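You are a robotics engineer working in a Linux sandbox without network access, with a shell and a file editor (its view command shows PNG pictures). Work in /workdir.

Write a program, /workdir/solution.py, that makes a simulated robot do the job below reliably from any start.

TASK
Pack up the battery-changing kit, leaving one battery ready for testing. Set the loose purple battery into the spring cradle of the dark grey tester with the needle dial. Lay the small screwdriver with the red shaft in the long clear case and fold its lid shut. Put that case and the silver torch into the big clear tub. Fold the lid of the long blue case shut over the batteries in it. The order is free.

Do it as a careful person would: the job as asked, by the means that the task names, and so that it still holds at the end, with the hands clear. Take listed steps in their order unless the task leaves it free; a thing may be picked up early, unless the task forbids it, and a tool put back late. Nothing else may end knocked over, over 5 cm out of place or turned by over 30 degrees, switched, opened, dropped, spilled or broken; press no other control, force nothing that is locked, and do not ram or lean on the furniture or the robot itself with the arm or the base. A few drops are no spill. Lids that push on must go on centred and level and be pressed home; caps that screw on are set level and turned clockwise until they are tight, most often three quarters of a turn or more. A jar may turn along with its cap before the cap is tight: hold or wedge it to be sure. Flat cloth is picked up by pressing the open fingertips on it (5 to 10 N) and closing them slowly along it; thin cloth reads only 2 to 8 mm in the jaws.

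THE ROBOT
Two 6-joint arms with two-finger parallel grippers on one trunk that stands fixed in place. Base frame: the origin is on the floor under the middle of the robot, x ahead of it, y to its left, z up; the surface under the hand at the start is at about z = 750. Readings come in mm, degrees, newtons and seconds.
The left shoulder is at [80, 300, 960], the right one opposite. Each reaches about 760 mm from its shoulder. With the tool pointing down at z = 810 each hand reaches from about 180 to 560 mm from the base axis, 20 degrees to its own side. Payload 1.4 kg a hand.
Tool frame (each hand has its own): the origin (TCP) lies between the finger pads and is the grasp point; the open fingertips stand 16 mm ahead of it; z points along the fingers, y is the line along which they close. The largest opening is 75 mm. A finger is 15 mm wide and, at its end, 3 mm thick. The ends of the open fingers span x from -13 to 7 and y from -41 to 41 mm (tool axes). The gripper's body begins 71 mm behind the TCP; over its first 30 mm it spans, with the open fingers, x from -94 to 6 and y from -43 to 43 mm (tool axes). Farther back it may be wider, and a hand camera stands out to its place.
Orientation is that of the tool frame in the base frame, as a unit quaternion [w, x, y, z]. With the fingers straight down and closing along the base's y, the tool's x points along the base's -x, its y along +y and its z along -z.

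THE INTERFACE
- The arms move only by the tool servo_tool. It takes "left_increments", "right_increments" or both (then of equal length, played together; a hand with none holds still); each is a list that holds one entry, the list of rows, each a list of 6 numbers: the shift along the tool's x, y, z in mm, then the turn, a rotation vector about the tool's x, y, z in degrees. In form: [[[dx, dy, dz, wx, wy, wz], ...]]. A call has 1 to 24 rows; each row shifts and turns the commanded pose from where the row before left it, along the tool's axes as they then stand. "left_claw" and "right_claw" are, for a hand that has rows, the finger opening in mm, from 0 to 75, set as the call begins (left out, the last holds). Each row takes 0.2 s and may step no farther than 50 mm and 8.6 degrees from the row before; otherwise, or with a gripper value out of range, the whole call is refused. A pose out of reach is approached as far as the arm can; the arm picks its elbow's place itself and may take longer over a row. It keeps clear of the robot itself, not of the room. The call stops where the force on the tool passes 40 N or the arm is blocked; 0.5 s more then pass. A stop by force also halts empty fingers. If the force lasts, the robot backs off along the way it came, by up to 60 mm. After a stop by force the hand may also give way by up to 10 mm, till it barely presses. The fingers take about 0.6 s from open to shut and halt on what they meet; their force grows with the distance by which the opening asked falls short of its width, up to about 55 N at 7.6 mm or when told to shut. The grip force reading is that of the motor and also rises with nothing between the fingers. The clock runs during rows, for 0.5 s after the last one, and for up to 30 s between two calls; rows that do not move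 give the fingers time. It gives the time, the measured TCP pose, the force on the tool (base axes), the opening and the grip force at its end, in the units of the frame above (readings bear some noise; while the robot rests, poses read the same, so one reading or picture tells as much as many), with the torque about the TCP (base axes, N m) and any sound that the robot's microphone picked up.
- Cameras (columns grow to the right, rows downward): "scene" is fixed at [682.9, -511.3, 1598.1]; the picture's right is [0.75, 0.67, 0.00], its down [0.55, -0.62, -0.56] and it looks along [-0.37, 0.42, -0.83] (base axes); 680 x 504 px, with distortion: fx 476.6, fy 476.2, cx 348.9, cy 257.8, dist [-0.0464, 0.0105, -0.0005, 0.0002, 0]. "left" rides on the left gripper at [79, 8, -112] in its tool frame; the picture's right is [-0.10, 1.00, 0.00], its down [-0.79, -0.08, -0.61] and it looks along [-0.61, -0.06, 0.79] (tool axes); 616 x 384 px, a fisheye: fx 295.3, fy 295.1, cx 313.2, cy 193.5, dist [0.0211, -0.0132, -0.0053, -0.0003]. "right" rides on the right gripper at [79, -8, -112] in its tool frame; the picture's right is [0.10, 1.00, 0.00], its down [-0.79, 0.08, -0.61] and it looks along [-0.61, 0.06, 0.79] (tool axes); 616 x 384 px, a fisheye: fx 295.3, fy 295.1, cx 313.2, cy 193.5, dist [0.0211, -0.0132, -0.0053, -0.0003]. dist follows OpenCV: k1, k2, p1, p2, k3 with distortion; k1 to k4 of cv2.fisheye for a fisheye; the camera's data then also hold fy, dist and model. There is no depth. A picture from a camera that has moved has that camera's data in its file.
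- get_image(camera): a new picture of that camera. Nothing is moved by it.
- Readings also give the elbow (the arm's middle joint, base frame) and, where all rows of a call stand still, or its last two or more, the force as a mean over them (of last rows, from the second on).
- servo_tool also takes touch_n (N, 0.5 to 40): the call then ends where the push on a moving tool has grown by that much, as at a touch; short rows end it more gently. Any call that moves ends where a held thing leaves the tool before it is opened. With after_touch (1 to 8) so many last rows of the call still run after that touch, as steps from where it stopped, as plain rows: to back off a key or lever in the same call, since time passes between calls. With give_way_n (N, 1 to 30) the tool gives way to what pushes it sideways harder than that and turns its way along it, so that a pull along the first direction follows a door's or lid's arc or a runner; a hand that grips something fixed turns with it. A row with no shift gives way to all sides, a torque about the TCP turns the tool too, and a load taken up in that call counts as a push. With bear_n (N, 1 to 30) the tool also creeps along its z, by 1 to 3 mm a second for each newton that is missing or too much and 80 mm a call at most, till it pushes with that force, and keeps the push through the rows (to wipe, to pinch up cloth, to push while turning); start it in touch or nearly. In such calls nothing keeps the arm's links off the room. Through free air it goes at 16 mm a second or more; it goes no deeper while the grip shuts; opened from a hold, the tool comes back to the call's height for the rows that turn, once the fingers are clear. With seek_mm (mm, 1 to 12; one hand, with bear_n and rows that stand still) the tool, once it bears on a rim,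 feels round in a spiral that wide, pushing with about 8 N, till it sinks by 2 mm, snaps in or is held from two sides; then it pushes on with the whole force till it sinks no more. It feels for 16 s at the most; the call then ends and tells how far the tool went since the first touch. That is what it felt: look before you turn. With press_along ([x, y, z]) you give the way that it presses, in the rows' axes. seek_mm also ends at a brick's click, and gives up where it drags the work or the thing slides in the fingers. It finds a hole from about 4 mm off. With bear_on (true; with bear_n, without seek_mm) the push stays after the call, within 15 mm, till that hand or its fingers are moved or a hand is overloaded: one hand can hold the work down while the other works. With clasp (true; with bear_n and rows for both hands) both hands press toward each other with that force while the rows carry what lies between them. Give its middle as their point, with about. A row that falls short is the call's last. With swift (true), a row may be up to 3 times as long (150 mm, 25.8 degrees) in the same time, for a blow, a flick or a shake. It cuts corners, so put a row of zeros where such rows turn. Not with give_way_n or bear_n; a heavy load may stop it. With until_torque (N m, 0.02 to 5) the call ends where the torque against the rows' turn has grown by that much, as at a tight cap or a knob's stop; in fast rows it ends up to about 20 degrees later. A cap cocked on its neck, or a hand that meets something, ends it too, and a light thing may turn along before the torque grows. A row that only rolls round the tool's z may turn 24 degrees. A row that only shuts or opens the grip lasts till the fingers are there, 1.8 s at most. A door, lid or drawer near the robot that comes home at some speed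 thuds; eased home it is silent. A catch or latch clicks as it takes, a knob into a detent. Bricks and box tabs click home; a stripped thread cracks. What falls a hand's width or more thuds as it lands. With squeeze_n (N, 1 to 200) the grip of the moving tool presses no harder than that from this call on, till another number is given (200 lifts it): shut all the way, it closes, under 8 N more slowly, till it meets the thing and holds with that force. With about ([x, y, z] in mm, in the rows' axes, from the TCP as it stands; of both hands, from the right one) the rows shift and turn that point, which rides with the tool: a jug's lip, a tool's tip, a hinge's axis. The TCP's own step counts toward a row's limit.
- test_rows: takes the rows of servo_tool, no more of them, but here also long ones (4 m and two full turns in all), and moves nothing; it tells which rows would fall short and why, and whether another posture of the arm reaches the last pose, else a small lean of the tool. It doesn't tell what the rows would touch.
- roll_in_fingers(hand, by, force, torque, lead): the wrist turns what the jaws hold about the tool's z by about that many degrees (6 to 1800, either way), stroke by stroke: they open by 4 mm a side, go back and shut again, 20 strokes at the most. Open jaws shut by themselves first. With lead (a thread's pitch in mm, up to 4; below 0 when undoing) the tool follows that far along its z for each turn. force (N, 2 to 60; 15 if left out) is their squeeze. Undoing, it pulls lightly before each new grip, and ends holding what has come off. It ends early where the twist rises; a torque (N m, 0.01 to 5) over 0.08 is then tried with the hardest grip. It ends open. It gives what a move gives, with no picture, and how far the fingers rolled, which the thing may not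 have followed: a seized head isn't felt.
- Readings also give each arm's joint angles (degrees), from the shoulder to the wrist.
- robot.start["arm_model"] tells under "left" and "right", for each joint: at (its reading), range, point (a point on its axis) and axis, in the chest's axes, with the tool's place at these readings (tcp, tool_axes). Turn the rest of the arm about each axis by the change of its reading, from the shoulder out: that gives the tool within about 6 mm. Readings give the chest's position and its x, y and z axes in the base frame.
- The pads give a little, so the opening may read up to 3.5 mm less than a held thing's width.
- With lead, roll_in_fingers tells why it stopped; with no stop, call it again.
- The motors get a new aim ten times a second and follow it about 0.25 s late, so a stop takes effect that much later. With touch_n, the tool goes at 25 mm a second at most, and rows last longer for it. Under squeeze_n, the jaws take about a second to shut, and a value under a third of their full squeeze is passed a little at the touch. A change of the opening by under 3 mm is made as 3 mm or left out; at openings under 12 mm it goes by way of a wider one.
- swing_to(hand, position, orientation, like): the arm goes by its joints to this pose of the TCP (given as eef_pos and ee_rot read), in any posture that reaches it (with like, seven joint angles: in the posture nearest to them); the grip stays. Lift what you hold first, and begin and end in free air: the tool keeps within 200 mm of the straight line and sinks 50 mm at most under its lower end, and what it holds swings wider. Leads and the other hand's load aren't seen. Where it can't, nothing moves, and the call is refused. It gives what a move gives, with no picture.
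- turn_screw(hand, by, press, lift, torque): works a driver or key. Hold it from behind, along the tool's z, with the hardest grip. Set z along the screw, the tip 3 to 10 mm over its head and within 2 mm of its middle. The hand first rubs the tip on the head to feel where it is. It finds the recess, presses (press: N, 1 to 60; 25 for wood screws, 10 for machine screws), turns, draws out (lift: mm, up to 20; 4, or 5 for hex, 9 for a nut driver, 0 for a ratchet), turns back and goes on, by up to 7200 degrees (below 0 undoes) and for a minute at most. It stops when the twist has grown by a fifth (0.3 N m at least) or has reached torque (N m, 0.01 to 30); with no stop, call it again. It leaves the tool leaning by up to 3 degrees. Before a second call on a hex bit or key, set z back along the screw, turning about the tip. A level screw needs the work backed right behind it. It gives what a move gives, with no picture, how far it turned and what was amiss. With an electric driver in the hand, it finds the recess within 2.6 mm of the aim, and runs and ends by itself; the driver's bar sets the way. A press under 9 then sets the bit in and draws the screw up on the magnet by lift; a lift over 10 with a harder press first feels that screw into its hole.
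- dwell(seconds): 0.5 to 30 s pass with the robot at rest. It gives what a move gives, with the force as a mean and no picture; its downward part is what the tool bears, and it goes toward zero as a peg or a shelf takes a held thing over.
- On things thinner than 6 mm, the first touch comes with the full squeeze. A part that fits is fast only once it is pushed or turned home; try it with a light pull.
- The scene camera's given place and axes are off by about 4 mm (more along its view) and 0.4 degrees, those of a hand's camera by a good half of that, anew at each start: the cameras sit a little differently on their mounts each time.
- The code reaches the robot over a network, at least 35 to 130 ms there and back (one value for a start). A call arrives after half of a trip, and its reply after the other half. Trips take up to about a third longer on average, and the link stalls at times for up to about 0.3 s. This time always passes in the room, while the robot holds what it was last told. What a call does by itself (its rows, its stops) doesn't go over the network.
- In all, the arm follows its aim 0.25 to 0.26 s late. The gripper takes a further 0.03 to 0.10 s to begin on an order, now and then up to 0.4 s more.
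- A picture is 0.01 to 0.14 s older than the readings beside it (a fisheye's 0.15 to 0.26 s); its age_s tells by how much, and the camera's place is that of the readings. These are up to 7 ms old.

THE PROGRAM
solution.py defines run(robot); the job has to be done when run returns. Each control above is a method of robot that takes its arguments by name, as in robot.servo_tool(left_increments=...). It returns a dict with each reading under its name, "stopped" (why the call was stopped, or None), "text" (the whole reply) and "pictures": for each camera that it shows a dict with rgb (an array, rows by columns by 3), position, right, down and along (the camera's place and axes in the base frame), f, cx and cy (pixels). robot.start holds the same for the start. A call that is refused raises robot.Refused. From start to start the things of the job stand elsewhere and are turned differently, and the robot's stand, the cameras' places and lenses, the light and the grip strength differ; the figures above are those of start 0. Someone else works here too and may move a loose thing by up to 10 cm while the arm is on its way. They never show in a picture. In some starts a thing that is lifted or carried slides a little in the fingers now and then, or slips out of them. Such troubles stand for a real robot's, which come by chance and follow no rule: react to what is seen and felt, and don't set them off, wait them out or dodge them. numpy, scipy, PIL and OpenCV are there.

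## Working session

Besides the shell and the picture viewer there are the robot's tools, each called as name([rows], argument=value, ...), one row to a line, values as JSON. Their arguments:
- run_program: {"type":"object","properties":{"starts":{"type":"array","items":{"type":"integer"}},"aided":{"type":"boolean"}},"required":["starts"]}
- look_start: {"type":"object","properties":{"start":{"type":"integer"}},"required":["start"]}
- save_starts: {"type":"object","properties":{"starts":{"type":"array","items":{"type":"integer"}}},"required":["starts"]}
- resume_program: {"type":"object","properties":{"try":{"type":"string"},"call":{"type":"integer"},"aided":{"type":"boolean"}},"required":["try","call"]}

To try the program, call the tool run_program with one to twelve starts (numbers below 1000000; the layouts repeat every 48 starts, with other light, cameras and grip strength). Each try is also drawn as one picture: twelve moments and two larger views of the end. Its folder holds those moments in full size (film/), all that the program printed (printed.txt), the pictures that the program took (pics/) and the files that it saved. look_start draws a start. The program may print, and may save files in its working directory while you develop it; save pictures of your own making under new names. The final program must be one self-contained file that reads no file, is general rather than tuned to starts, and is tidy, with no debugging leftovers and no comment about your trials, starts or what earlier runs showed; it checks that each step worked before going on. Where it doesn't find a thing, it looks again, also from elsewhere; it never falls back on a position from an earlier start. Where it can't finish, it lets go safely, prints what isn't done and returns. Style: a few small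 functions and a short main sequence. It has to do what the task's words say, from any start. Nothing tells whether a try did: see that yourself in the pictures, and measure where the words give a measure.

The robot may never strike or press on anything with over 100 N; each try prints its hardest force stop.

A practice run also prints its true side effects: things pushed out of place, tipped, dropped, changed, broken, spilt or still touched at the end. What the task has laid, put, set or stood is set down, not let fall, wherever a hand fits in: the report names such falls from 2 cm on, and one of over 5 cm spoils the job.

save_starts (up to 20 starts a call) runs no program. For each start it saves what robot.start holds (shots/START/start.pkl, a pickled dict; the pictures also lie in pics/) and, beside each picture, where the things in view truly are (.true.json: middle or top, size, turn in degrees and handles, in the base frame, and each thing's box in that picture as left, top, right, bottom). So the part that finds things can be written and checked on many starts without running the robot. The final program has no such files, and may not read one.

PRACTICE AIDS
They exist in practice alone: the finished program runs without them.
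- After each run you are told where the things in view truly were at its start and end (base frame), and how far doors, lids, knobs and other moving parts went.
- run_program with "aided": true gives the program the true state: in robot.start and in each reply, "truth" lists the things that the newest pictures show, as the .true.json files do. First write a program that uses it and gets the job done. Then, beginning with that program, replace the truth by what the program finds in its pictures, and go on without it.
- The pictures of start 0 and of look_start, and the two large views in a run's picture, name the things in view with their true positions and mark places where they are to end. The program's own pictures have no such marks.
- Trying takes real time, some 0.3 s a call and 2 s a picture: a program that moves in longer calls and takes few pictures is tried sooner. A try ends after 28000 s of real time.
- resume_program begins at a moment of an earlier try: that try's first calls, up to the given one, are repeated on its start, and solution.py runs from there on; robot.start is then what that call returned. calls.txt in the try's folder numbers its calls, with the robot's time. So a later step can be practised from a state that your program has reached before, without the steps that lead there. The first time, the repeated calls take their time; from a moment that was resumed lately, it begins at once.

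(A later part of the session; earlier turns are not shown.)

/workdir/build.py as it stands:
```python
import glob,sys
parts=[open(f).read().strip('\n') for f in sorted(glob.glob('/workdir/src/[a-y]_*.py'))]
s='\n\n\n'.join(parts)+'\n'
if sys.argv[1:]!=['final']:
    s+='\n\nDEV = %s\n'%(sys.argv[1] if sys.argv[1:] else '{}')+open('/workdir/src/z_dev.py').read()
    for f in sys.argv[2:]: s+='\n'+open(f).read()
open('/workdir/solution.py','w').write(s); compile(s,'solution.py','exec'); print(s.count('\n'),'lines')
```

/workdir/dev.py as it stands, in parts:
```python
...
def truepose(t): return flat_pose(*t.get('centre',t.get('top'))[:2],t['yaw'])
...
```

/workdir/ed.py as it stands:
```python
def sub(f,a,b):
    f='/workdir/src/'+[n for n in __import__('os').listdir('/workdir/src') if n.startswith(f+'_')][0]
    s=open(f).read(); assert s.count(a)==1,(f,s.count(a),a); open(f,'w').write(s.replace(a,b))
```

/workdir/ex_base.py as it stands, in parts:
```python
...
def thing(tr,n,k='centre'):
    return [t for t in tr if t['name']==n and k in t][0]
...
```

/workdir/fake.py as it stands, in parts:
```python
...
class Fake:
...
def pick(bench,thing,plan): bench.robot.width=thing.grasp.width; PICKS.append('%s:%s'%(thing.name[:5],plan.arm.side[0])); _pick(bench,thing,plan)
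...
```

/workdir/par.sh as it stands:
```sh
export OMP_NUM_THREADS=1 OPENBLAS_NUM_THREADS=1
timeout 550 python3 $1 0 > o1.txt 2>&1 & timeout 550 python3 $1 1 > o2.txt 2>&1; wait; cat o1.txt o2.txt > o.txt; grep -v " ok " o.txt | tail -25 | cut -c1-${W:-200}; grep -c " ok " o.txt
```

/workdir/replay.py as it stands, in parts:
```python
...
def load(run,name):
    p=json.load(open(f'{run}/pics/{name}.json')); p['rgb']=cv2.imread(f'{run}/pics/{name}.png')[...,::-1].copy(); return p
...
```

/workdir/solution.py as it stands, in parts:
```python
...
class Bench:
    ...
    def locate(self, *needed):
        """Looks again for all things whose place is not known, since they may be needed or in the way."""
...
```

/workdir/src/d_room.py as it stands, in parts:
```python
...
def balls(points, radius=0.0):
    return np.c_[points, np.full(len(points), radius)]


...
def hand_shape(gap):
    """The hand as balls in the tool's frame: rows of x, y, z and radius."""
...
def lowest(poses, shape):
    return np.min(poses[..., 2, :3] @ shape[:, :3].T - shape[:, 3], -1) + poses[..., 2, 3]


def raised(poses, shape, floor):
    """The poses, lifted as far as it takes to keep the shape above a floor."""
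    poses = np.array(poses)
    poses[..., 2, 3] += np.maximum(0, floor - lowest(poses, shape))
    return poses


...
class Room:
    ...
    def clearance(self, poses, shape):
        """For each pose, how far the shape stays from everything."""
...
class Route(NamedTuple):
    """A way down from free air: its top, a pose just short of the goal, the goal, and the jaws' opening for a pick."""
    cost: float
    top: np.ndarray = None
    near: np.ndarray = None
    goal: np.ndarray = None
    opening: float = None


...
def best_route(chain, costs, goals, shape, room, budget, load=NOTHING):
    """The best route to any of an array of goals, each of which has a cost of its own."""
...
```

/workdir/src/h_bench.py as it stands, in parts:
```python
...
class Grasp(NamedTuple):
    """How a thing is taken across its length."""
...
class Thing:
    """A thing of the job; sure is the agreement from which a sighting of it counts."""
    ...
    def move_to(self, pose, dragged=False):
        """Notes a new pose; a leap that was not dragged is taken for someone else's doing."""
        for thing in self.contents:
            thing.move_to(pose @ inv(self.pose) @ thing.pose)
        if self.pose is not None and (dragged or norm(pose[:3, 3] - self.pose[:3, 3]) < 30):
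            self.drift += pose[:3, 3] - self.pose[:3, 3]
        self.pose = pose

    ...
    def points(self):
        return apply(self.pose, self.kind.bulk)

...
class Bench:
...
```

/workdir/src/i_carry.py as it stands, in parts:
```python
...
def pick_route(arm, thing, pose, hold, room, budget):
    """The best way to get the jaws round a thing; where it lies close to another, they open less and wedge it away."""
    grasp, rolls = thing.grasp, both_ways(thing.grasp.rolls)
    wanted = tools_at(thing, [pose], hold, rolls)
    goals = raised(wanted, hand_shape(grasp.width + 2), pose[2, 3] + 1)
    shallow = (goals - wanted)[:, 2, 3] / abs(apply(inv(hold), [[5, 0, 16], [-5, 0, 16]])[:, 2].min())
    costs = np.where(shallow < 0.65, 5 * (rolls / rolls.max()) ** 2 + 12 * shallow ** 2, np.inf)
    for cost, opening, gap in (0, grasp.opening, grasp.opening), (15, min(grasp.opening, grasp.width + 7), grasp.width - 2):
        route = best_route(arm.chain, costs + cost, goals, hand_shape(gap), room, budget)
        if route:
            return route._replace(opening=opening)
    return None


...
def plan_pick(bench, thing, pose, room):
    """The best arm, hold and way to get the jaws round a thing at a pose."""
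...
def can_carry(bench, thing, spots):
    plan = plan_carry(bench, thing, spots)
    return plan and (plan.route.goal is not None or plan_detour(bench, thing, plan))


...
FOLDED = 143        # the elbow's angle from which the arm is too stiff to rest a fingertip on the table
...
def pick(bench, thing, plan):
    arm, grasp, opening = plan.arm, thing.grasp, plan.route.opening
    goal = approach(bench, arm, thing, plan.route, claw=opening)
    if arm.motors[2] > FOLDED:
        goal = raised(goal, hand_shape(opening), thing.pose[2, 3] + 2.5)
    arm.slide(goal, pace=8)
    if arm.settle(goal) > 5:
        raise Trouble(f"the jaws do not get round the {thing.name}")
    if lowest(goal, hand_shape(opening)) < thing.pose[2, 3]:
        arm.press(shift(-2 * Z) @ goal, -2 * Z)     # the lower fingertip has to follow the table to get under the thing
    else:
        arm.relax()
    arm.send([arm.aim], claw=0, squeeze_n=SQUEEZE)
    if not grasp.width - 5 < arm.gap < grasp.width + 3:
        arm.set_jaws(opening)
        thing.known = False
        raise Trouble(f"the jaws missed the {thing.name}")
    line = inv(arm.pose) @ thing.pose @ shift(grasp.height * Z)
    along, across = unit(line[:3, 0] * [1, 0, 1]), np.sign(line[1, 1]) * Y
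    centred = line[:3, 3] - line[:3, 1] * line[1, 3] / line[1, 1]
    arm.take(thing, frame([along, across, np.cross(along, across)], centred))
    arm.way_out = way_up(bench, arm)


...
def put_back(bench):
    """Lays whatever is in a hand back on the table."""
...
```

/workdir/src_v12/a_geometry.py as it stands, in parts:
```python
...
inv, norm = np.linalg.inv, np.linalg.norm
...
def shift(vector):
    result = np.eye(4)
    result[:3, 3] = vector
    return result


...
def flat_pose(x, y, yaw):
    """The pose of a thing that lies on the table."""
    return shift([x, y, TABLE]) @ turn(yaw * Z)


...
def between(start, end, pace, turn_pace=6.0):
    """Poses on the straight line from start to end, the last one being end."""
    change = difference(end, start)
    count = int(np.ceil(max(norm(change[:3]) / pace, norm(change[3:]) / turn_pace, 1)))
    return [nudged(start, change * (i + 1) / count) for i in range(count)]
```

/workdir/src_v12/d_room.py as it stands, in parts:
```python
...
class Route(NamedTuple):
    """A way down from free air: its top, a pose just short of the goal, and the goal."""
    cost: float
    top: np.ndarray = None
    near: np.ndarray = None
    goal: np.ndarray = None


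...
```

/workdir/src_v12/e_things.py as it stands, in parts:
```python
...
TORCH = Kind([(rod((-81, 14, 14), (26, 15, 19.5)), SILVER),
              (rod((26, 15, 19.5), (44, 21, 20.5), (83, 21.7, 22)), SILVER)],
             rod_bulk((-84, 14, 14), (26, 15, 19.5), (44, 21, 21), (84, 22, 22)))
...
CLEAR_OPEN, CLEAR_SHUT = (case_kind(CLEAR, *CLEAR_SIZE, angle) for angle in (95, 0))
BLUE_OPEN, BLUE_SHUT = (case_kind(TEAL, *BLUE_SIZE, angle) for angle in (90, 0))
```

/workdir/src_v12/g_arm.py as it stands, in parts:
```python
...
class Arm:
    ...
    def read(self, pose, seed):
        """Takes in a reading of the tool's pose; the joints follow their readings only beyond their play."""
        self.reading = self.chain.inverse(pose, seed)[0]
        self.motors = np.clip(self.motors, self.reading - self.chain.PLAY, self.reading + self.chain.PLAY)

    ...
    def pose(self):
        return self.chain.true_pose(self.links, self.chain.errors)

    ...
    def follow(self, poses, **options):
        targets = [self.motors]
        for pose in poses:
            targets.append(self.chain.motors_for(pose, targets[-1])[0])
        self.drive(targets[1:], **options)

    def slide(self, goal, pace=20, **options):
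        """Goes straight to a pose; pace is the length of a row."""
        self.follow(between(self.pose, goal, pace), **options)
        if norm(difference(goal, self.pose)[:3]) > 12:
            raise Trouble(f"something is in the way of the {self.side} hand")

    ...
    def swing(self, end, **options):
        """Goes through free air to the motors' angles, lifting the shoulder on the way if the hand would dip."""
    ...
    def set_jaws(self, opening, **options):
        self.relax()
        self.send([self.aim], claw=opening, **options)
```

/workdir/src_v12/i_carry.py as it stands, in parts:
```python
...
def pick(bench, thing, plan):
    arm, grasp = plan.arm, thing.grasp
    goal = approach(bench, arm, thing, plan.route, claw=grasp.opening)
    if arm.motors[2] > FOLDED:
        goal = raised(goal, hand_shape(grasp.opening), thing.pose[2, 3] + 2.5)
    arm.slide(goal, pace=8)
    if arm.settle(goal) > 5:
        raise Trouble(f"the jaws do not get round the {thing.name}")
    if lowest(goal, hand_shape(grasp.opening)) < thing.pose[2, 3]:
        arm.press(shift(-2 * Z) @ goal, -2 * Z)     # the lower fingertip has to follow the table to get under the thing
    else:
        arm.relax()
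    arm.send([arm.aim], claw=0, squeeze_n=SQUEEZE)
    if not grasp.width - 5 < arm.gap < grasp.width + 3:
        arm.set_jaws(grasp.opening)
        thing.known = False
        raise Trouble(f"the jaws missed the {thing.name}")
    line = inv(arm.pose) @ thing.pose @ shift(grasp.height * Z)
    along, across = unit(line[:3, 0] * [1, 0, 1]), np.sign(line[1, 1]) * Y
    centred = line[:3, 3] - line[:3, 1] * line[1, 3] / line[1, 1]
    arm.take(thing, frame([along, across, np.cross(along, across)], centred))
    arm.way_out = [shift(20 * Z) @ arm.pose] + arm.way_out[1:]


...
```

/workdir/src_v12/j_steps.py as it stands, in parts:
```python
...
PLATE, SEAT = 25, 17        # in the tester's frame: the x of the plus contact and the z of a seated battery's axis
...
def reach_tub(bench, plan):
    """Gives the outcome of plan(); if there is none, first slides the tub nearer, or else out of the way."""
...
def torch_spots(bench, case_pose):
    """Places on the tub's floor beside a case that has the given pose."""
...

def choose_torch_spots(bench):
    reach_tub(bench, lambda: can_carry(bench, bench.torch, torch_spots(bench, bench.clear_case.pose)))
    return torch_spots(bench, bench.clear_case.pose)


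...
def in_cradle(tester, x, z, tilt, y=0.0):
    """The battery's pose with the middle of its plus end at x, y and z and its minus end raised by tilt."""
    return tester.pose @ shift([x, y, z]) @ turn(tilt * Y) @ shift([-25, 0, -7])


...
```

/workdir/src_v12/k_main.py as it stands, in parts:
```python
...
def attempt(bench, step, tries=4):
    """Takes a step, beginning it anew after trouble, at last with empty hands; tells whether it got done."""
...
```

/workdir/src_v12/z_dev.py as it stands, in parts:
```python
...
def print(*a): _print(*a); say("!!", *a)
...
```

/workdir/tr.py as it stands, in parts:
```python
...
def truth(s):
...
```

```bash
cd /workdir && grep -n "^==\|^!!" runs/065_start26/log.txt | cut -c1-150 | tail -32; python3 - <<'E'
import pickle,numpy as np
np.set_printoptions(precision=1,suppress=True)
for f in ('stow_torch','stow_torch_','put_back'):
    s=pickle.load(open('/workdir/runs/065_start26/state_%s.pkl'%f,'rb')); print(f,s['call'],{k:(v[0][:3,3],v[1]) for k,v in s['things'].items()},s['contents'])
E
```

```text
23:== state shut_blue_case at call 27
24:== shut_blue_case t 37.1 call 27
47:== state stow_screwdriver at call 42
48:== stow_screwdriver t 68.6 call 42
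87:== state shut_clear_case at call 70
88:== shut_clear_case t 106.3 call 70
110:== state load_battery at call 85
111:== load_battery t 127.2 call 85
245:== state stow_case at call 177
246:== stow_case t 259.1 call 177
298:!! stow_case: something is in the way of the right hand
339:== state stow_torch at call 242
340:== stow_torch t 345.3 call 242
352:!! stow_torch: the torch is not where it was
382:!! stow_torch: the torch slipped out of the fingers
426:!! stow_torch: the torch is nowhere to be seen
469:!! stow_torch: neither hand reaches into the tub
470:== state put_back at call 337
471:== put_back t 481.4 call 337
472:== state return_tub at call 337
473:== return_tub t 481.4 call 337
474:== state stow_torch_ at call 337
475:== stow_torch t 481.4 call 337
476:!! stow_torch: neither hand reaches into the tub
477:!! stow_torch: neither hand reaches into the tub
478:!! stow_torch: neither hand reaches into the tub
479:!! stow_torch: neither hand reaches into the tub
480:== state put_back_ at call 337
481:== put_back t 481.4 call 337
482:== state stand_clear at call 337
483:== stand_clear t 481.4 call 337
485:!! Not done: put the torch into the tub
stow_torch 242 {'torch': (array([ 261.4, -232.6,  750. ]), True), 'battery': (array([598.2, 129.1, 761.5]), True), 'clear case': (array([504.8, -79.1, 757. ]), np.True_), 'blue case': (array([ 435. , -349.2,  750. ]), True), 'tester': (array([597.6, 129.2, 750. ]), True), 'tub': (array([506. , -92.5, 750. ]), np.True_)} ['clear case']
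stow_torch_ 337 {'torch': (array([ 381. , -311.8,  750. ]), True), 'battery': (array([598.2, 129.1, 761.5]), True), 'clear case': (array([504.8, -79.1, 757. ]), np.True_), 'blue case': (array([ 435. , -349.2,  750. ]), True), 'tester': (array([597.6, 129.2, 750. ]), True), 'tub': (array([506. , -92.5, 750. ]), np.True_)} ['clear case']
put_back 337 {'torch': (array([ 381. , -311.8,  750. ]), True), 'battery': (array([598.2, 129.1, 761.5]), True), 'clear case': (array([504.8, -79.1, 757. ]), np.True_), 'blue case': (array([ 435. , -349.2,  750. ]), True), 'tester': (array([597.6, 129.2, 750. ]), True), 'tub': (array([506. , -92.5, 750. ]), np.True_)} ['clear case']
```

```bash
cd /workdir && python3 build.py "dict(resume='/workdir/runs/065_start26/state_stow_torch_.pkl', steps=['stow_torch','return_tub'], tries=4)"; sed -n 335,340p runs/065_start26/calls.txt | cut -c1-150; head -3 runs/061_start193/solution.py | cut -c1-100; grep -n "^DEV" runs/06[12]*/solution.py
```

```text
2017 lines
335 481.5 s get_image
336 481.8 s get_image
337 482.7 s get_image
338 515.6 s servo_tool
"""Packs up the battery-changing kit and leaves one battery in the tester.

Lengths are in mm, angles in degrees, poses are 4 x 4 matrices in the base frame.
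runs/061_start193/solution.py:1866:DEV = dict(states=1)
runs/061_start197/solution.py:1866:DEV = dict(states=1)
```

resume_program(try="065_start26", call=337, aided=true)

```text
start 26: the program ran to its end; ended at 483 s after 0 calls; force stops 0; side effects: torch was let fall 5 cm into its place; picture: runs/066_start26/film.png
truly, at the start (base frame, mm): doubtful battery middle [669.0, 305.0, 757.0], turned 122.0 degrees; tester cradle top [604.0, 137.0, 760.0], turned -90.0 degrees; small screwdriver middle [280.0, 218.0, 757.0], turned 76.0 degrees; clear case top [457.0, 224.0, 754.0], turned -59.0 degrees; clear case lid middle [494.0, 246.0, 804.0], turned to 95.0 degrees (shut 0.0, open 95.0); clear case middle [457.0, 224.0, 759.0], turned -59.0 degrees; clear plastic tub middle [511.0, -94.0, 808.0], turned 91.0 degrees; torch middle [267.0, -232.0, 772.0], turned 100.0 degrees; blue case lid middle [483.0, -350.0, 808.0], turned to 90.0 degrees (shut 0.0, open 95.0); new battery middle [420.0, -284.0, 761.0], turned -88.0 degrees; new battery middle [436.0, -286.0, 761.0], turned -91.0 degrees; new battery middle [453.0, -292.0, 761.0], turned 94.0 degrees; blue case middle [440.0, -350.0, 760.0], turned -90.0 degrees; tester cradle spring middle [604.0, 162.0, 767.0], slid to -0.0 (shut 0.0, open 6.0); test button middle [628.0, 140.0, 773.0], slid to -0.0 (shut 0.0, open 3.0); battery tester middle [640.0, 140.0, 764.0], turned -90.0 degrees
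truly, at the end (base frame, mm): doubtful battery middle [603.0, 129.0, 767.0], turned -89.0 degrees; tester cradle top [603.0, 129.0, 760.0], turned -89.0 degrees; small screwdriver middle [496.0, -101.0, 765.0], turned 0.0 degrees; clear case top [511.0, -80.0, 759.0], turned -1.0 degrees; clear case lid middle [511.0, -82.0, 779.0], turned to -0.0 degrees (shut 0.0, open 95.0); clear case middle [511.0, -80.0, 765.0], turned -1.0 degrees; clear plastic tub middle [511.0, -94.0, 808.0], turned 91.0 degrees; torch middle [388.0, -310.0, 766.0], turned 94.0 degrees; blue case lid middle [444.0, -350.0, 775.0], turned to -0.0 degrees (shut 0.0, open 95.0); blue case middle [445.0, -350.0, 760.0], turned -90.0 degrees; yellow duster middle [523.0, -742.0, 751.0], its own corners [[413.0, -649.0, 751.0], [428.0, -846.0, 752.0], [626.0, -831.0, 752.0], [611.0, -635.0, 752.0]], 100% lying open; new battery middle [422.0, -284.0, 761.0], turned -88.0 degrees; remote control middle [612.0, 590.0, 763.0], turned -86.0 degrees; new battery middle [438.0, -286.0, 761.0], turned -91.0 degrees; new battery middle [455.0, -292.0, 761.0], turned 94.0 degrees; reverse button middle [646.0, 584.0, 777.0], slid to -0.0 (shut 0.0, open 2.0)
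truly, parts that move: clear case lid turns from 0 (shut) to 95 (open) degrees: 95 at the start, -0 to 95 on the way, -0 at the end; blue case lid turns from 0 (shut) to 95 (open) degrees: 90 at the start, -0 to 90 on the way, -0 at the end; tester cradle spring slides from 0 (shut) to 6 (open) mm: -0 at the start, -0 to 3.6 on the way, 2.8 at the end; test button slides from 0 (shut) to 3 (open) mm: -0 at the start, -0 to -0 on the way, -0 at the end; reverse button slides from 0 (shut) to 2 (open) mm: -0 at the start, -0 to -0 on the way, -0 at the end; forward button slides from 0 (shut) to 2 (open) mm: -0 at the start, -0 to -0 on the way, -0 at the end; pink case lid turns from 0 (shut) to 95 (open) degrees: -0 at the start, -0 to -0 on the way, -0 at the end
stow_torch: neither hand reaches into the tub
stow_torch: neither hand reaches into the tub
stow_torch: neither hand reaches into the tub
stow_torch: neither hand reaches into the tub
```

```bash
cd /workdir && python3 - <<'E'
exec(open('ed.py').read())
sub('d','''    """A way down from free air: its top, a pose just short of the goal, the goal, and the jaws' opening for a pick."""''','''    """A way down from free air: its top, a pose just short of the goal, and the goal."""''')
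sub('d',"""    goal: np.ndarray = None
    opening: float = None
""","""    goal: np.ndarray = None
""")
sub('i',"""    \"\"\"The best way to get the jaws round a thing; where it lies close to another, they open less and wedge it away.\"\"\"
""","")
sub('i',"""    for cost, opening, gap in (0, grasp.opening, grasp.opening), (15, min(grasp.opening, grasp.width + 7), grasp.width - 2):
        route = best_route(arm.chain, costs + cost, goals, hand_shape(gap), room, budget)
        if route:
            return route._replace(opening=opening)
    return None
""","""    return best_route(arm.chain, costs, goals, hand_shape(grasp.opening), room, budget)
""")
sub('i',"""    arm, grasp, opening = plan.arm, thing.grasp, plan.route.opening
    goal = approach(bench, arm, thing, plan.route, claw=opening)
    if arm.motors[2] > FOLDED:
        goal = raised(goal, hand_shape(opening), thing.pose[2, 3] + 2.5)
""","""    arm, grasp = plan.arm, thing.grasp
    goal = approach(bench, arm, thing, plan.route, claw=grasp.opening)
    if arm.motors[2] > FOLDED:
        goal = raised(goal, hand_shape(grasp.opening), thing.pose[2, 3] + 2.5)
""")
sub('i',"""    if lowest(goal, hand_shape(opening)) < thing.pose[2, 3]:""","""    if lowest(goal, hand_shape(grasp.opening)) < thing.pose[2, 3]:""")
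sub('i',"""        arm.set_jaws(opening)
        thing.known = False""","""        arm.set_jaws(grasp.opening)
        thing.known = False""")
sub('j','''def choose_torch_spots(bench):
    reach_tub(bench, lambda: can_carry(bench, bench.torch, torch_spots(bench, bench.clear_case.pose)))
    return torch_spots(bench, bench.clear_case.pose)
''','''ASTRIDE_TORCH = Grasp((-20, -45, 5), 17, 26, 22, 22, 22, (0, 12, 24, 36), keep_off=(25, 85))


def draw_out_torch(bench):
    """Slides the torch sideways into the open, with the fingertips astride it."""
    put_back(bench)
    torch, room = bench.torch, bench.room(bench.torch)
    move = max((shift(side * torch.pose[:3, 1]) for side in (28, -28)),
               key=lambda move: room.clearance([move], balls(torch.points()))[0])
    plan = plan_pick(bench, Thing("torch", TORCH, 0, ASTRIDE_TORCH), torch.pose, room)
    arm, goal = plan.arm, approach(bench, plan.arm, torch, plan.route, claw=ASTRIDE_TORCH.opening)
    arm.slide(goal, pace=6)
    way = [goal, goal, *between(goal, move @ goal, 4)]
    arm.follow(way, forces=len(way) * [-4 * Z], rest=2)
    arm.way_out = [move @ pose for pose in arm.way_out]
    torch.move_to(move @ torch.pose)


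def choose_torch_spots(bench):
    def plan():
        return can_carry(bench, bench.torch, torch_spots(bench, bench.clear_case.pose))

    hemmed_in = bench.room(bench.torch).clearance([bench.torch.pose], balls(TORCH.bulk))[0] < 12
    if hemmed_in and not plan():
        draw_out_torch(bench)
    reach_tub(bench, plan)
    return torch_spots(bench, bench.clear_case.pose)
''')
E
cat > t101.py <<'E'
exec(open("fake.py").read().split("if __name__")[0])
n=26
_pk=approach
def approach(b,arm,th,route,*a,**k):
    if th is b.torch: print('  appr',arm.side,'cost %.1f'%route.cost,(inv(b.torch.pose)@route.goal)[:3].round(2).tolist())
    return _pk(b,arm,th,route,*a,**k)
for x,y,yaw in ((386,-312,92),(381,-350,90),(381,-350,270)):
    r=Fake(n); b=Bench(r); T=truth(n); PICKS=[]; t=time.time()
    for th,nm in zip(b.things,('small screwdriver','torch','doubtful battery','clear case','blue case','tester cradle','clear plastic tub')): th.pose=truepose(T[nm]); th.known=True
    for a in b.arms: a.chain.errors[16]=-1; a.swing(b.PARKED)
    e=b.tester.pose[0,3]-369; b.area=(e,-720),(e+600,620)
    b.blue_case.kind=BLUE_SHUT; b.clear_case.kind=CLEAR_SHUT; b.things.remove(b.screwdriver); b.battery.pose=in_cradle(b.tester,PLATE,SEAT,0)
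    attempt(b,stow_case,1)
    b.torch.pose=flat_pose(x,y,yaw)
    print(x,yaw,attempt(b,stow_torch,1),PICKS,'cpu %.0f'%(time.time()-t))
E
OMP_NUM_THREADS=1 timeout 200 python3 -u t101.py;  python3 build.py "dict(resume='/workdir/runs/065_start26/state_stow_torch_.pkl', steps=['stow_torch','return_tub'], tries=4)"
```

```text
  appr right cost 3.9 [[-1.0, 0.0, -0.0, -20.0], [-0.0, 0.91, -0.41, 10.58], [0.0, -0.41, -0.91, 40.75]]
  appr right cost 0.5 [[-1.0, 0.0, 0.0, -20.0], [-0.0, 1.0, 0.0, -0.0], [0.0, 0.0, -1.0, 20.0]]
386 92 True ['clear:l', '0', '0', 'clear:r', '0', '5', '4', 'torch:r', '0', '1'] cpu 12
  appr right cost 1.7 [[-1.0, 0.0, 0.0, -20.0], [0.0, 0.98, -0.21, 5.41], [0.0, -0.21, -0.98, 42.43]]
  appr right cost 0.0 [[-1.0, 0.0, 0.0, -20.0], [0.0, 1.0, 0.0, 0.0], [0.0, 0.0, -1.0, 20.0]]
381 90 True ['clear:l', '0', '0', 'clear:r', '0', '5', '2', 'torch:r', '0', '1'] cpu 12
  appr right cost 1.7 [[-1.0, 0.0, 0.0, -20.0], [0.0, 0.98, 0.21, -5.41], [0.0, 0.21, -0.98, 42.43]]
  appr right cost 0.0 [[-1.0, 0.0, 0.0, -20.0], [0.0, 1.0, 0.0, 0.0], [0.0, 0.0, -1.0, 20.0]]
381 270 True ['clear:l', '0', '0', 'clear:r', '0', '5', '2', 'torch:r', '0', '1'] cpu 12
2035 lines
```

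resume_program(try="065_start26", call=337, aided=true)

```text
start 26: the program ran to its end; ended at 599 s after 78 calls; force stops 0; side effects: none; picture: runs/067_start26/film.png
truly, at the start (base frame, mm): doubtful battery middle [669.0, 305.0, 757.0], turned 122.0 degrees; tester cradle top [604.0, 137.0, 760.0], turned -90.0 degrees; small screwdriver middle [280.0, 218.0, 757.0], turned 76.0 degrees; clear case top [457.0, 224.0, 754.0], turned -59.0 degrees; clear case lid middle [494.0, 246.0, 804.0], turned to 95.0 degrees (shut 0.0, open 95.0); clear case middle [457.0, 224.0, 759.0], turned -59.0 degrees; clear plastic tub middle [511.0, -94.0, 808.0], turned 91.0 degrees; torch middle [267.0, -232.0, 772.0], turned 100.0 degrees; blue case lid middle [483.0, -350.0, 808.0], turned to 90.0 degrees (shut 0.0, open 95.0); new battery middle [420.0, -284.0, 761.0], turned -88.0 degrees; new battery middle [436.0, -286.0, 761.0], turned -91.0 degrees; new battery middle [453.0, -292.0, 761.0], turned 94.0 degrees; blue case middle [440.0, -350.0, 760.0], turned -90.0 degrees; tester cradle spring middle [604.0, 162.0, 767.0], slid to -0.0 (shut 0.0, open 6.0); test button middle [628.0, 140.0, 773.0], slid to -0.0 (shut 0.0, open 3.0); battery tester middle [640.0, 140.0, 764.0], turned -90.0 degrees
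truly, at the end (base frame, mm): doubtful battery middle [603.0, 129.0, 767.0], turned -89.0 degrees; tester cradle top [603.0, 129.0, 760.0], turned -89.0 degrees; small screwdriver middle [496.0, -101.0, 765.0], turned 0.0 degrees; clear case top [511.0, -80.0, 759.0], turned -1.0 degrees; clear case lid middle [511.0, -82.0, 779.0], turned to -0.0 degrees (shut 0.0, open 95.0); clear case middle [511.0, -80.0, 765.0], turned -1.0 degrees; clear plastic tub middle [511.0, -94.0, 808.0], turned 91.0 degrees; torch middle [505.0, -164.0, 772.0], turned 3.0 degrees; blue case lid middle [445.0, -350.0, 775.0], turned to -0.0 degrees (shut 0.0, open 95.0); new battery middle [439.0, -286.0, 761.0], turned -91.0 degrees; new battery middle [423.0, -284.0, 761.0], turned -88.0 degrees; new battery middle [456.0, -292.0, 761.0], turned 94.0 degrees; blue case middle [446.0, -350.0, 760.0], turned -90.0 degrees; test button middle [627.0, 133.0, 773.0], slid to -0.0 (shut 0.0, open 3.0); battery tester middle [639.0, 133.0, 764.0], turned -89.0 degrees; notebook middle [630.0, -480.0, 756.0], turned -6.0 degrees
truly, parts that move: clear case lid turns from 0 (shut) to 95 (open) degrees: 95 at the start, -0 to 95 on the way, -0 at the end; blue case lid turns from 0 (shut) to 95 (open) degrees: 90 at the start, -0 to 90 on the way, -0 at the end; tester cradle spring slides from 0 (shut) to 6 (open) mm: -0 at the start, -0 to -0 on the way, -0 at the end; test button slides from 0 (shut) to 3 (open) mm: -0 at the start, -0 to -0 on the way, -0 at the end
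stow_torch: the torch is not where it was
```

```bash
cd /workdir && cat fl.sh; head -75 runs/067_start26/log.txt | cut -c1-210
```

```text
# compact log filter
sed -E -e 's/\.0\b//g; s/ +/ /g; s/\[ /[/g; s/ lag \[[^]]*\]//; s/ own \[[^]]*\]//; s/ [0-9.]+s$//; s/\. / /g; s/\.\]/]/g; s/screwdriver>[^|]*\| //; s/ z \[[^]]*\] F/ F/; s/; the commanded pose is now the measured one//' | grep -vE "^ (scene|settled|look)" | cut -c1-${W:-200}
== stow_torch t 0 call 337
 approach right torch holding None cost 3.9 goal (371.0 -332.1 790.8) x [   2.8 -100.     0. ] z [ 40.7   1.1 -91.4]
  #338 t491.2 l (175.2 602.9 929.8) z [   1.6    1.  -100. ] F [-0.8 -2.2 -1.2] gap 75.0 0.0 
  #339 t496.5 r (357.3 -333.6 921.6) z [ 40.5   0.1 -91.4] F [ 2.3 -0.5  0.8] gap 75.0 0.1 
  #340 t497.3 r (357.2 -333.4 921.6) z [ 40.6   0.2 -91.4] F [2.4 0.  1.2] gap 75.0 0.1 
  #341 t498.1 r (357.3 -333.4 921.7) z [ 40.5   0.2 -91.4] F [ 0.9 -0.5  0.1] gap 75.0 0.0 
   look 0 (#342) own [-0.0, 0.14, -0.05, 0.01, -0.04, -0.0] matches 213 0.2s
   scene 1
   search ['TORCH'] (382.2 -311.0 750.0) yaw 91.6 agree 0.41 moved [ 1.2  0.9 -0. ] 0.3s
  #344 t501.3 r (357.3 -333.4 921.8) z [ 40.5   0.2 -91.4] F [-0.4 -0.5  0.2] gap 22.1 0.1 
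  #345 t503.4 r (357.9 -331.2 818.9) z [ 40.1   1.3 -91.6] F [-0.3  0.8  2. ] gap 22.1 0.1 
   look 2 (#346) own [-0.33, 0.26, -0.32, -0.01, 0.06, 0.04] matches 110 0.2s
   scene 3
   search ['TORCH'] (382.4 -308.0 750.0) yaw 89.7 agree 0.38 moved [ 0.1  2.9 -1.9] 0.3s
  #348 t504.7 r (357.8 -327.6 818.1) z [ 40.5   0.  -91.4] F [-3.  -1.4  0.6] gap 22.1 0.1 
  #349 t505.5 r (359.1 -328.0 820.5) z [ 40.7  -0.5 -91.3] F [ 0.4 -1.1 -3.7] gap 22.1 0.0 
   settled [ 0.4 -0.   0.5 -0.1 -0.  -0.1] lag [ 0.3 -0.6 -0.4  0.2  0.3 -0.5]
  #350 t507.2 r (372.3 -327.7 791.6) z [ 40.8  -0.3 -91.3] F [-4.   0.4  3.7] gap 22.1 0.6 torch>390,-310,767,93/77
  #351 t510.2 r (331.7 -324.8 782.8) z [ 37.    2.6 -92.9] F [ 1.1 -1.3 -2.6] gap 22.1 0.2 torch>376,-311,768,97/66
 approach right torch holding None cost 0.6 goal (354.3 -328.8 770.0) x [  -0.5 -100.     0. ] z [   0.    0. -100.]
  #352 t512.7 r (326.8 -333.1 920.2) z [ 40.3   0.9 -91.5] F [-0.6  0.7 -2.2] gap 22.1 0.1 
  #353 t514.7 r (353.9 -328.0 906.3) z [  -0.3    0.9 -100. ] F [-3.2 -0.5 -1.2] gap 75.0 0.1 
  #354 t515.4 r (354.0 -328.3 906.4) z [  -0.     0.7 -100. ] F [0.  0.3 0.2] gap 75.0 0.1 
   look 4 (#355) own [-0.53, -0.46, 0.0, -0.02, 0.0, -0.09] matches 215 0.2s
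   scene 5
   search ['TORCH'] (369.2 -311.7 750.0) yaw 92.9 agree 0.63 moved [14.8 -2.9  3.2] 0.3s
!! stow_torch: the torch is not where it was
  #357 t520.4 r (314.5 -364.5 956.2) z [-16.   19.2 -96.8] F [-1.9  1.2 -1.1] gap 75.0 0.0 
   look 6 (#358) own [0.08, 0.01, 0.07, -0.02, -0.05, 0.01] matches 224 0.2s
  #359 t524.8 r (491.6 -317.3 929.9) z [ 22.5   2.5 -97.4] F [-3.9  0.2 -1. ] gap 75.0 0.1 
   look 7 (#360) own [0.08, 0.04, 0.39, 0.07, -0.03, -0.02] matches 304 0.2s
   scene 8
   search ['TORCH'] (368.7 -312.8 750.0) yaw 93.1 agree 0.68 moved [-0.5 -1.1  0.2] 0.7s
 approach right torch holding None cost 15.1 goal (367.9 -309.0 770.9) x [ 12.8 -92.2 -36.6] z [ 17.2  38.5 -90.7]
  #362 t542.1 r (356.4 -335.7 914.7) z [ 17.5  38.3 -90.7] F [ 1.9 -0.2  1.4] gap 75.0 0.0 
  #363 t542.9 r (356.3 -335.8 914.5) z [ 17.4  38.3 -90.7] F [ 0.4 -1.4 -0.3] gap 75.0 0.1 
   look 9 (#364) own [-0.06, -0.02, 0.13, 0.06, 0.02, 0.01] matches 187 0.2s
   scene 10
   search ['TORCH'] (369.0 -312.3 750.0) yaw 93.1 agree 0.65 moved [ 0.3  0.6 -0.1] 0.3s
  #366 t545.3 r (356.3 -335.8 914.4) z [ 17.3  38.3 -90.7] F [ 0.1 -0.1 -0.6] gap 46.0 0.0 
  #367 t547.5 r (361.4 -319.9 798.6) z [ 16.7  38.7 -90.7] F [-0.5 -0.2  1.5] gap 46.0 0.0 
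   look 11 (#368) own [-0.37, 0.26, 0.07, 0.01, 0.09, -0.03] matches 50 0.1s
   scene 12
   search ['TORCH'] (368.5 -307.2 750.0) yaw 93.1 agree 0.53 moved [-0.5  5.1  0. ] 0.3s
  #370 t548.8 r (361.2 -315.8 799.4) z [ 16.8  38.3 -90.8] F [ 3.6 -2.1 -2.7] gap 46.0 0.1 
   settled [-1.  -0.2 -0.5 -0.1  0.3 -0.1] lag [ 0.3 -0.7  0.3 -0.4  0.3  0.2]
  #371 t550.2 r (365.6 -304.4 771.1) z [ 16.8  37.9 -91. ] F [-3.3  0.3  5.7] gap 46.0 0.0 
  #372 t551.0 r (366.0 -304.0 771.0) z [ 16.7  37.9 -91. ] F [-5.   0.4  6. ] gap 46.0 0.6 
  #373 t551.7 r (366.1 -304.1 770.9) z [ 16.8  37.8 -91. ] F [-2.1 -2.   6.6] gap 46.0 0.6 
  #374 t552.5 r (366.0 -303.7 771.0) z [ 16.6  38.  -91. ] F [-4.1  0.5  4.8] gap 46.0 0.0 
  #375 t553.3 r (366.0 -303.7 770.9) z [ 16.7  38.2 -90.9] F [-2.9  1.1  7.1] gap 46.0 0.4 
   settled [-1.7 -0.3 -0.  -0.1  0.4 -0.1] lag [-0.4  1.4 -0.1 -1.2 -1.1 -1. ]
  #376 t554.8 r (365.5 -304.1 770.7) z [ 16.5  38.  -91. ] F [-1.5 -0.8  5.8] gap 46.0 0.0 
   pressed [-0. -0. -2.] [-2.2 -0.8  1.8 -0.2  0.6 -0.3]
  #377 t556.2 r (363.4 -304.2 769.2) z [ 16.   37.9 -91.1] F [ 0.5 -1.8  4.7] gap 29.0 27.2 torch>372,-311,768,97/67
 approach right None holding torch cost 0.1 goal (336.4 -316.8 769.7) x [ 16.1 -91.5 -37. ] z [ -6.4  36.5 -92.9]
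  #378 t558.4 r (355.1 -333.9 913.4) z [ 17.4  38.7 -90.5] F [-0.1  1.2 -5.1] gap 29.0 26.6 torch>365,-340,911,98/66 | inhand [-3.5 -8.8 -7.1] yaw 5 span 66/44
  #379 t560.1 r (369.4 -330.3 908.0) z [ -6.   36.7 -92.8] F [-4.4  1.4 -2.9] gap 29.0 26.7 torch>380,-337,906,104/72 | inhand [-5.2 -9.2 -4.9] yaw 4 span 72/44
  #380 t560.9 r (370.8 -330.7 908.3) z [ -5.5  36.5 -92.9] F [ 0.6 -0.5 -1.9] gap 29.0 26.8 inhand [-4.7 -8.9 -5.2] yaw 4 span 72/44
   look 13 (#381) own [0.01, -0.13, 0.01, -0.0, -0.01, -0.07] matches 115 0.2s
   scene 14
  #383 t563.4 r (338.2 -329.3 798.3) z [ -6.4  36.1 -93. ] F [ 0.7  0.6 -0.4] gap 29.0 27.1 torch>347,-335,796,104/72 | inhand [-4.  -7.7 -5.1] yaw 4 span 72/44
   settled [-0.3 -0.8 -1.1 -0.2 -0.   0.1] lag [-0.3  0.2 -0.1  0.2 -0.2 -0.2]
  #384 t564.7 r (336.4 -316.6 770.3) z [ -6.7  36.3 -93. ] F [-0.2 -2.1  0.9] gap 29.0 26.9 torch>345,-323,768,103/73 | inhand [-4.6 -7.4 -5. ] yaw 3 span 73/44
   settled [-0.1  0.3  0.5 -0.1  0.1  0.1] lag [ 0.2  0.4  0.2 -0.5 -0.9  0.2]
  #385 t565.7 r (336.3 -316.5 770.4) z [ -6.8  36.3 -92.9] F [ 0.2 -0.6  0.6] gap 29.0 27.5 
  #386 t566.6 r (336.0 -316.8 770.4) z [ -6.9  36.1 -93. ] F [-0.5 -0.3  0.7] gap 38.0 0.1 torch>342,-323,768,104/66
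  #387 t569.2 r (367.5 -329.8 907.2) z [ -6.4  36.3 -92.9] F [-0.8 -0.1 -2. ] gap 38.0 0.1 
   look 15 (#388) own [0.3, -0.04, 0.13, -0.02, -0.11, -0.06] matches 135 0.2s
 approach right torch holding None cost 0.0 goal (337.1 -344.7 770.0) x [ 17.4 -98.5   0. ] z [   0.    0. -100.]
  #389 t571.4 r (336.0 -345.1 906.3) z [  -0.3   -0.3 -100. ] F [ 3.  -1.1  0.5] gap 75.0 0.2 
  #390 t572.2 r (335.9 -345.1 905.9) z [  -0.3   -0.3 -100. ] F [0.6 0.2 0.9] gap 75.0 0.1 
   look 16 (#391) own [-0.14, 0.23, 0.08, -0.02, 0.06, -0.02] matches 184 0.2s
   scene 17
   search ['TORCH'] (333.9 -324.3 750.0) yaw 100.3 agree 0.57 moved [0.3 0.7 0.3] 0.3s
```

```bash
cd /workdir && python3 - <<'E'
exec(open('ed.py').read())
sub('j',"""    torch.move_to(move @ torch.pose)
""","""    torch.known = False
    bench.locate(torch)
""")
E
bash par.sh fake.py; diff <(sed 's/ sim.*//' o_before.txt) <(sed 's/ sim.*//' o.txt); python3 build.py final; awk 'length>130' solution.py; cp solution.py final_v4.py; rm -rf src_v13; cp -r src src_v13
diff final_v3.py final_v4.py | grep -c '^[<>]'
```

```text
48
3c3
< 4 ok 0 screw:r 0 3 0 batte:l 0 1 batte:l 1 4 5 clear:l 0 0 clear:r 0 5 torch:r 0 6
---
> 4 ok 0 screw:r 0 3 0 batte:l 0 2 batte:l 1 4 5 clear:l 0 0 clear:r 0 5 torch:r 0 6
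47c47
< 45 ok 0 screw:l 2 4 0 batte:l 1 1 batte:l 0 5 3 clear:l 0 0 clear:r 0 2 torch:r 0 1
---
> 45 ok 0 screw:l 2 4 0 batte:l 4 1 batte:l 0 5 3 clear:l 0 0 clear:r 0 2 torch:r 0 1
1904 lines
81
```

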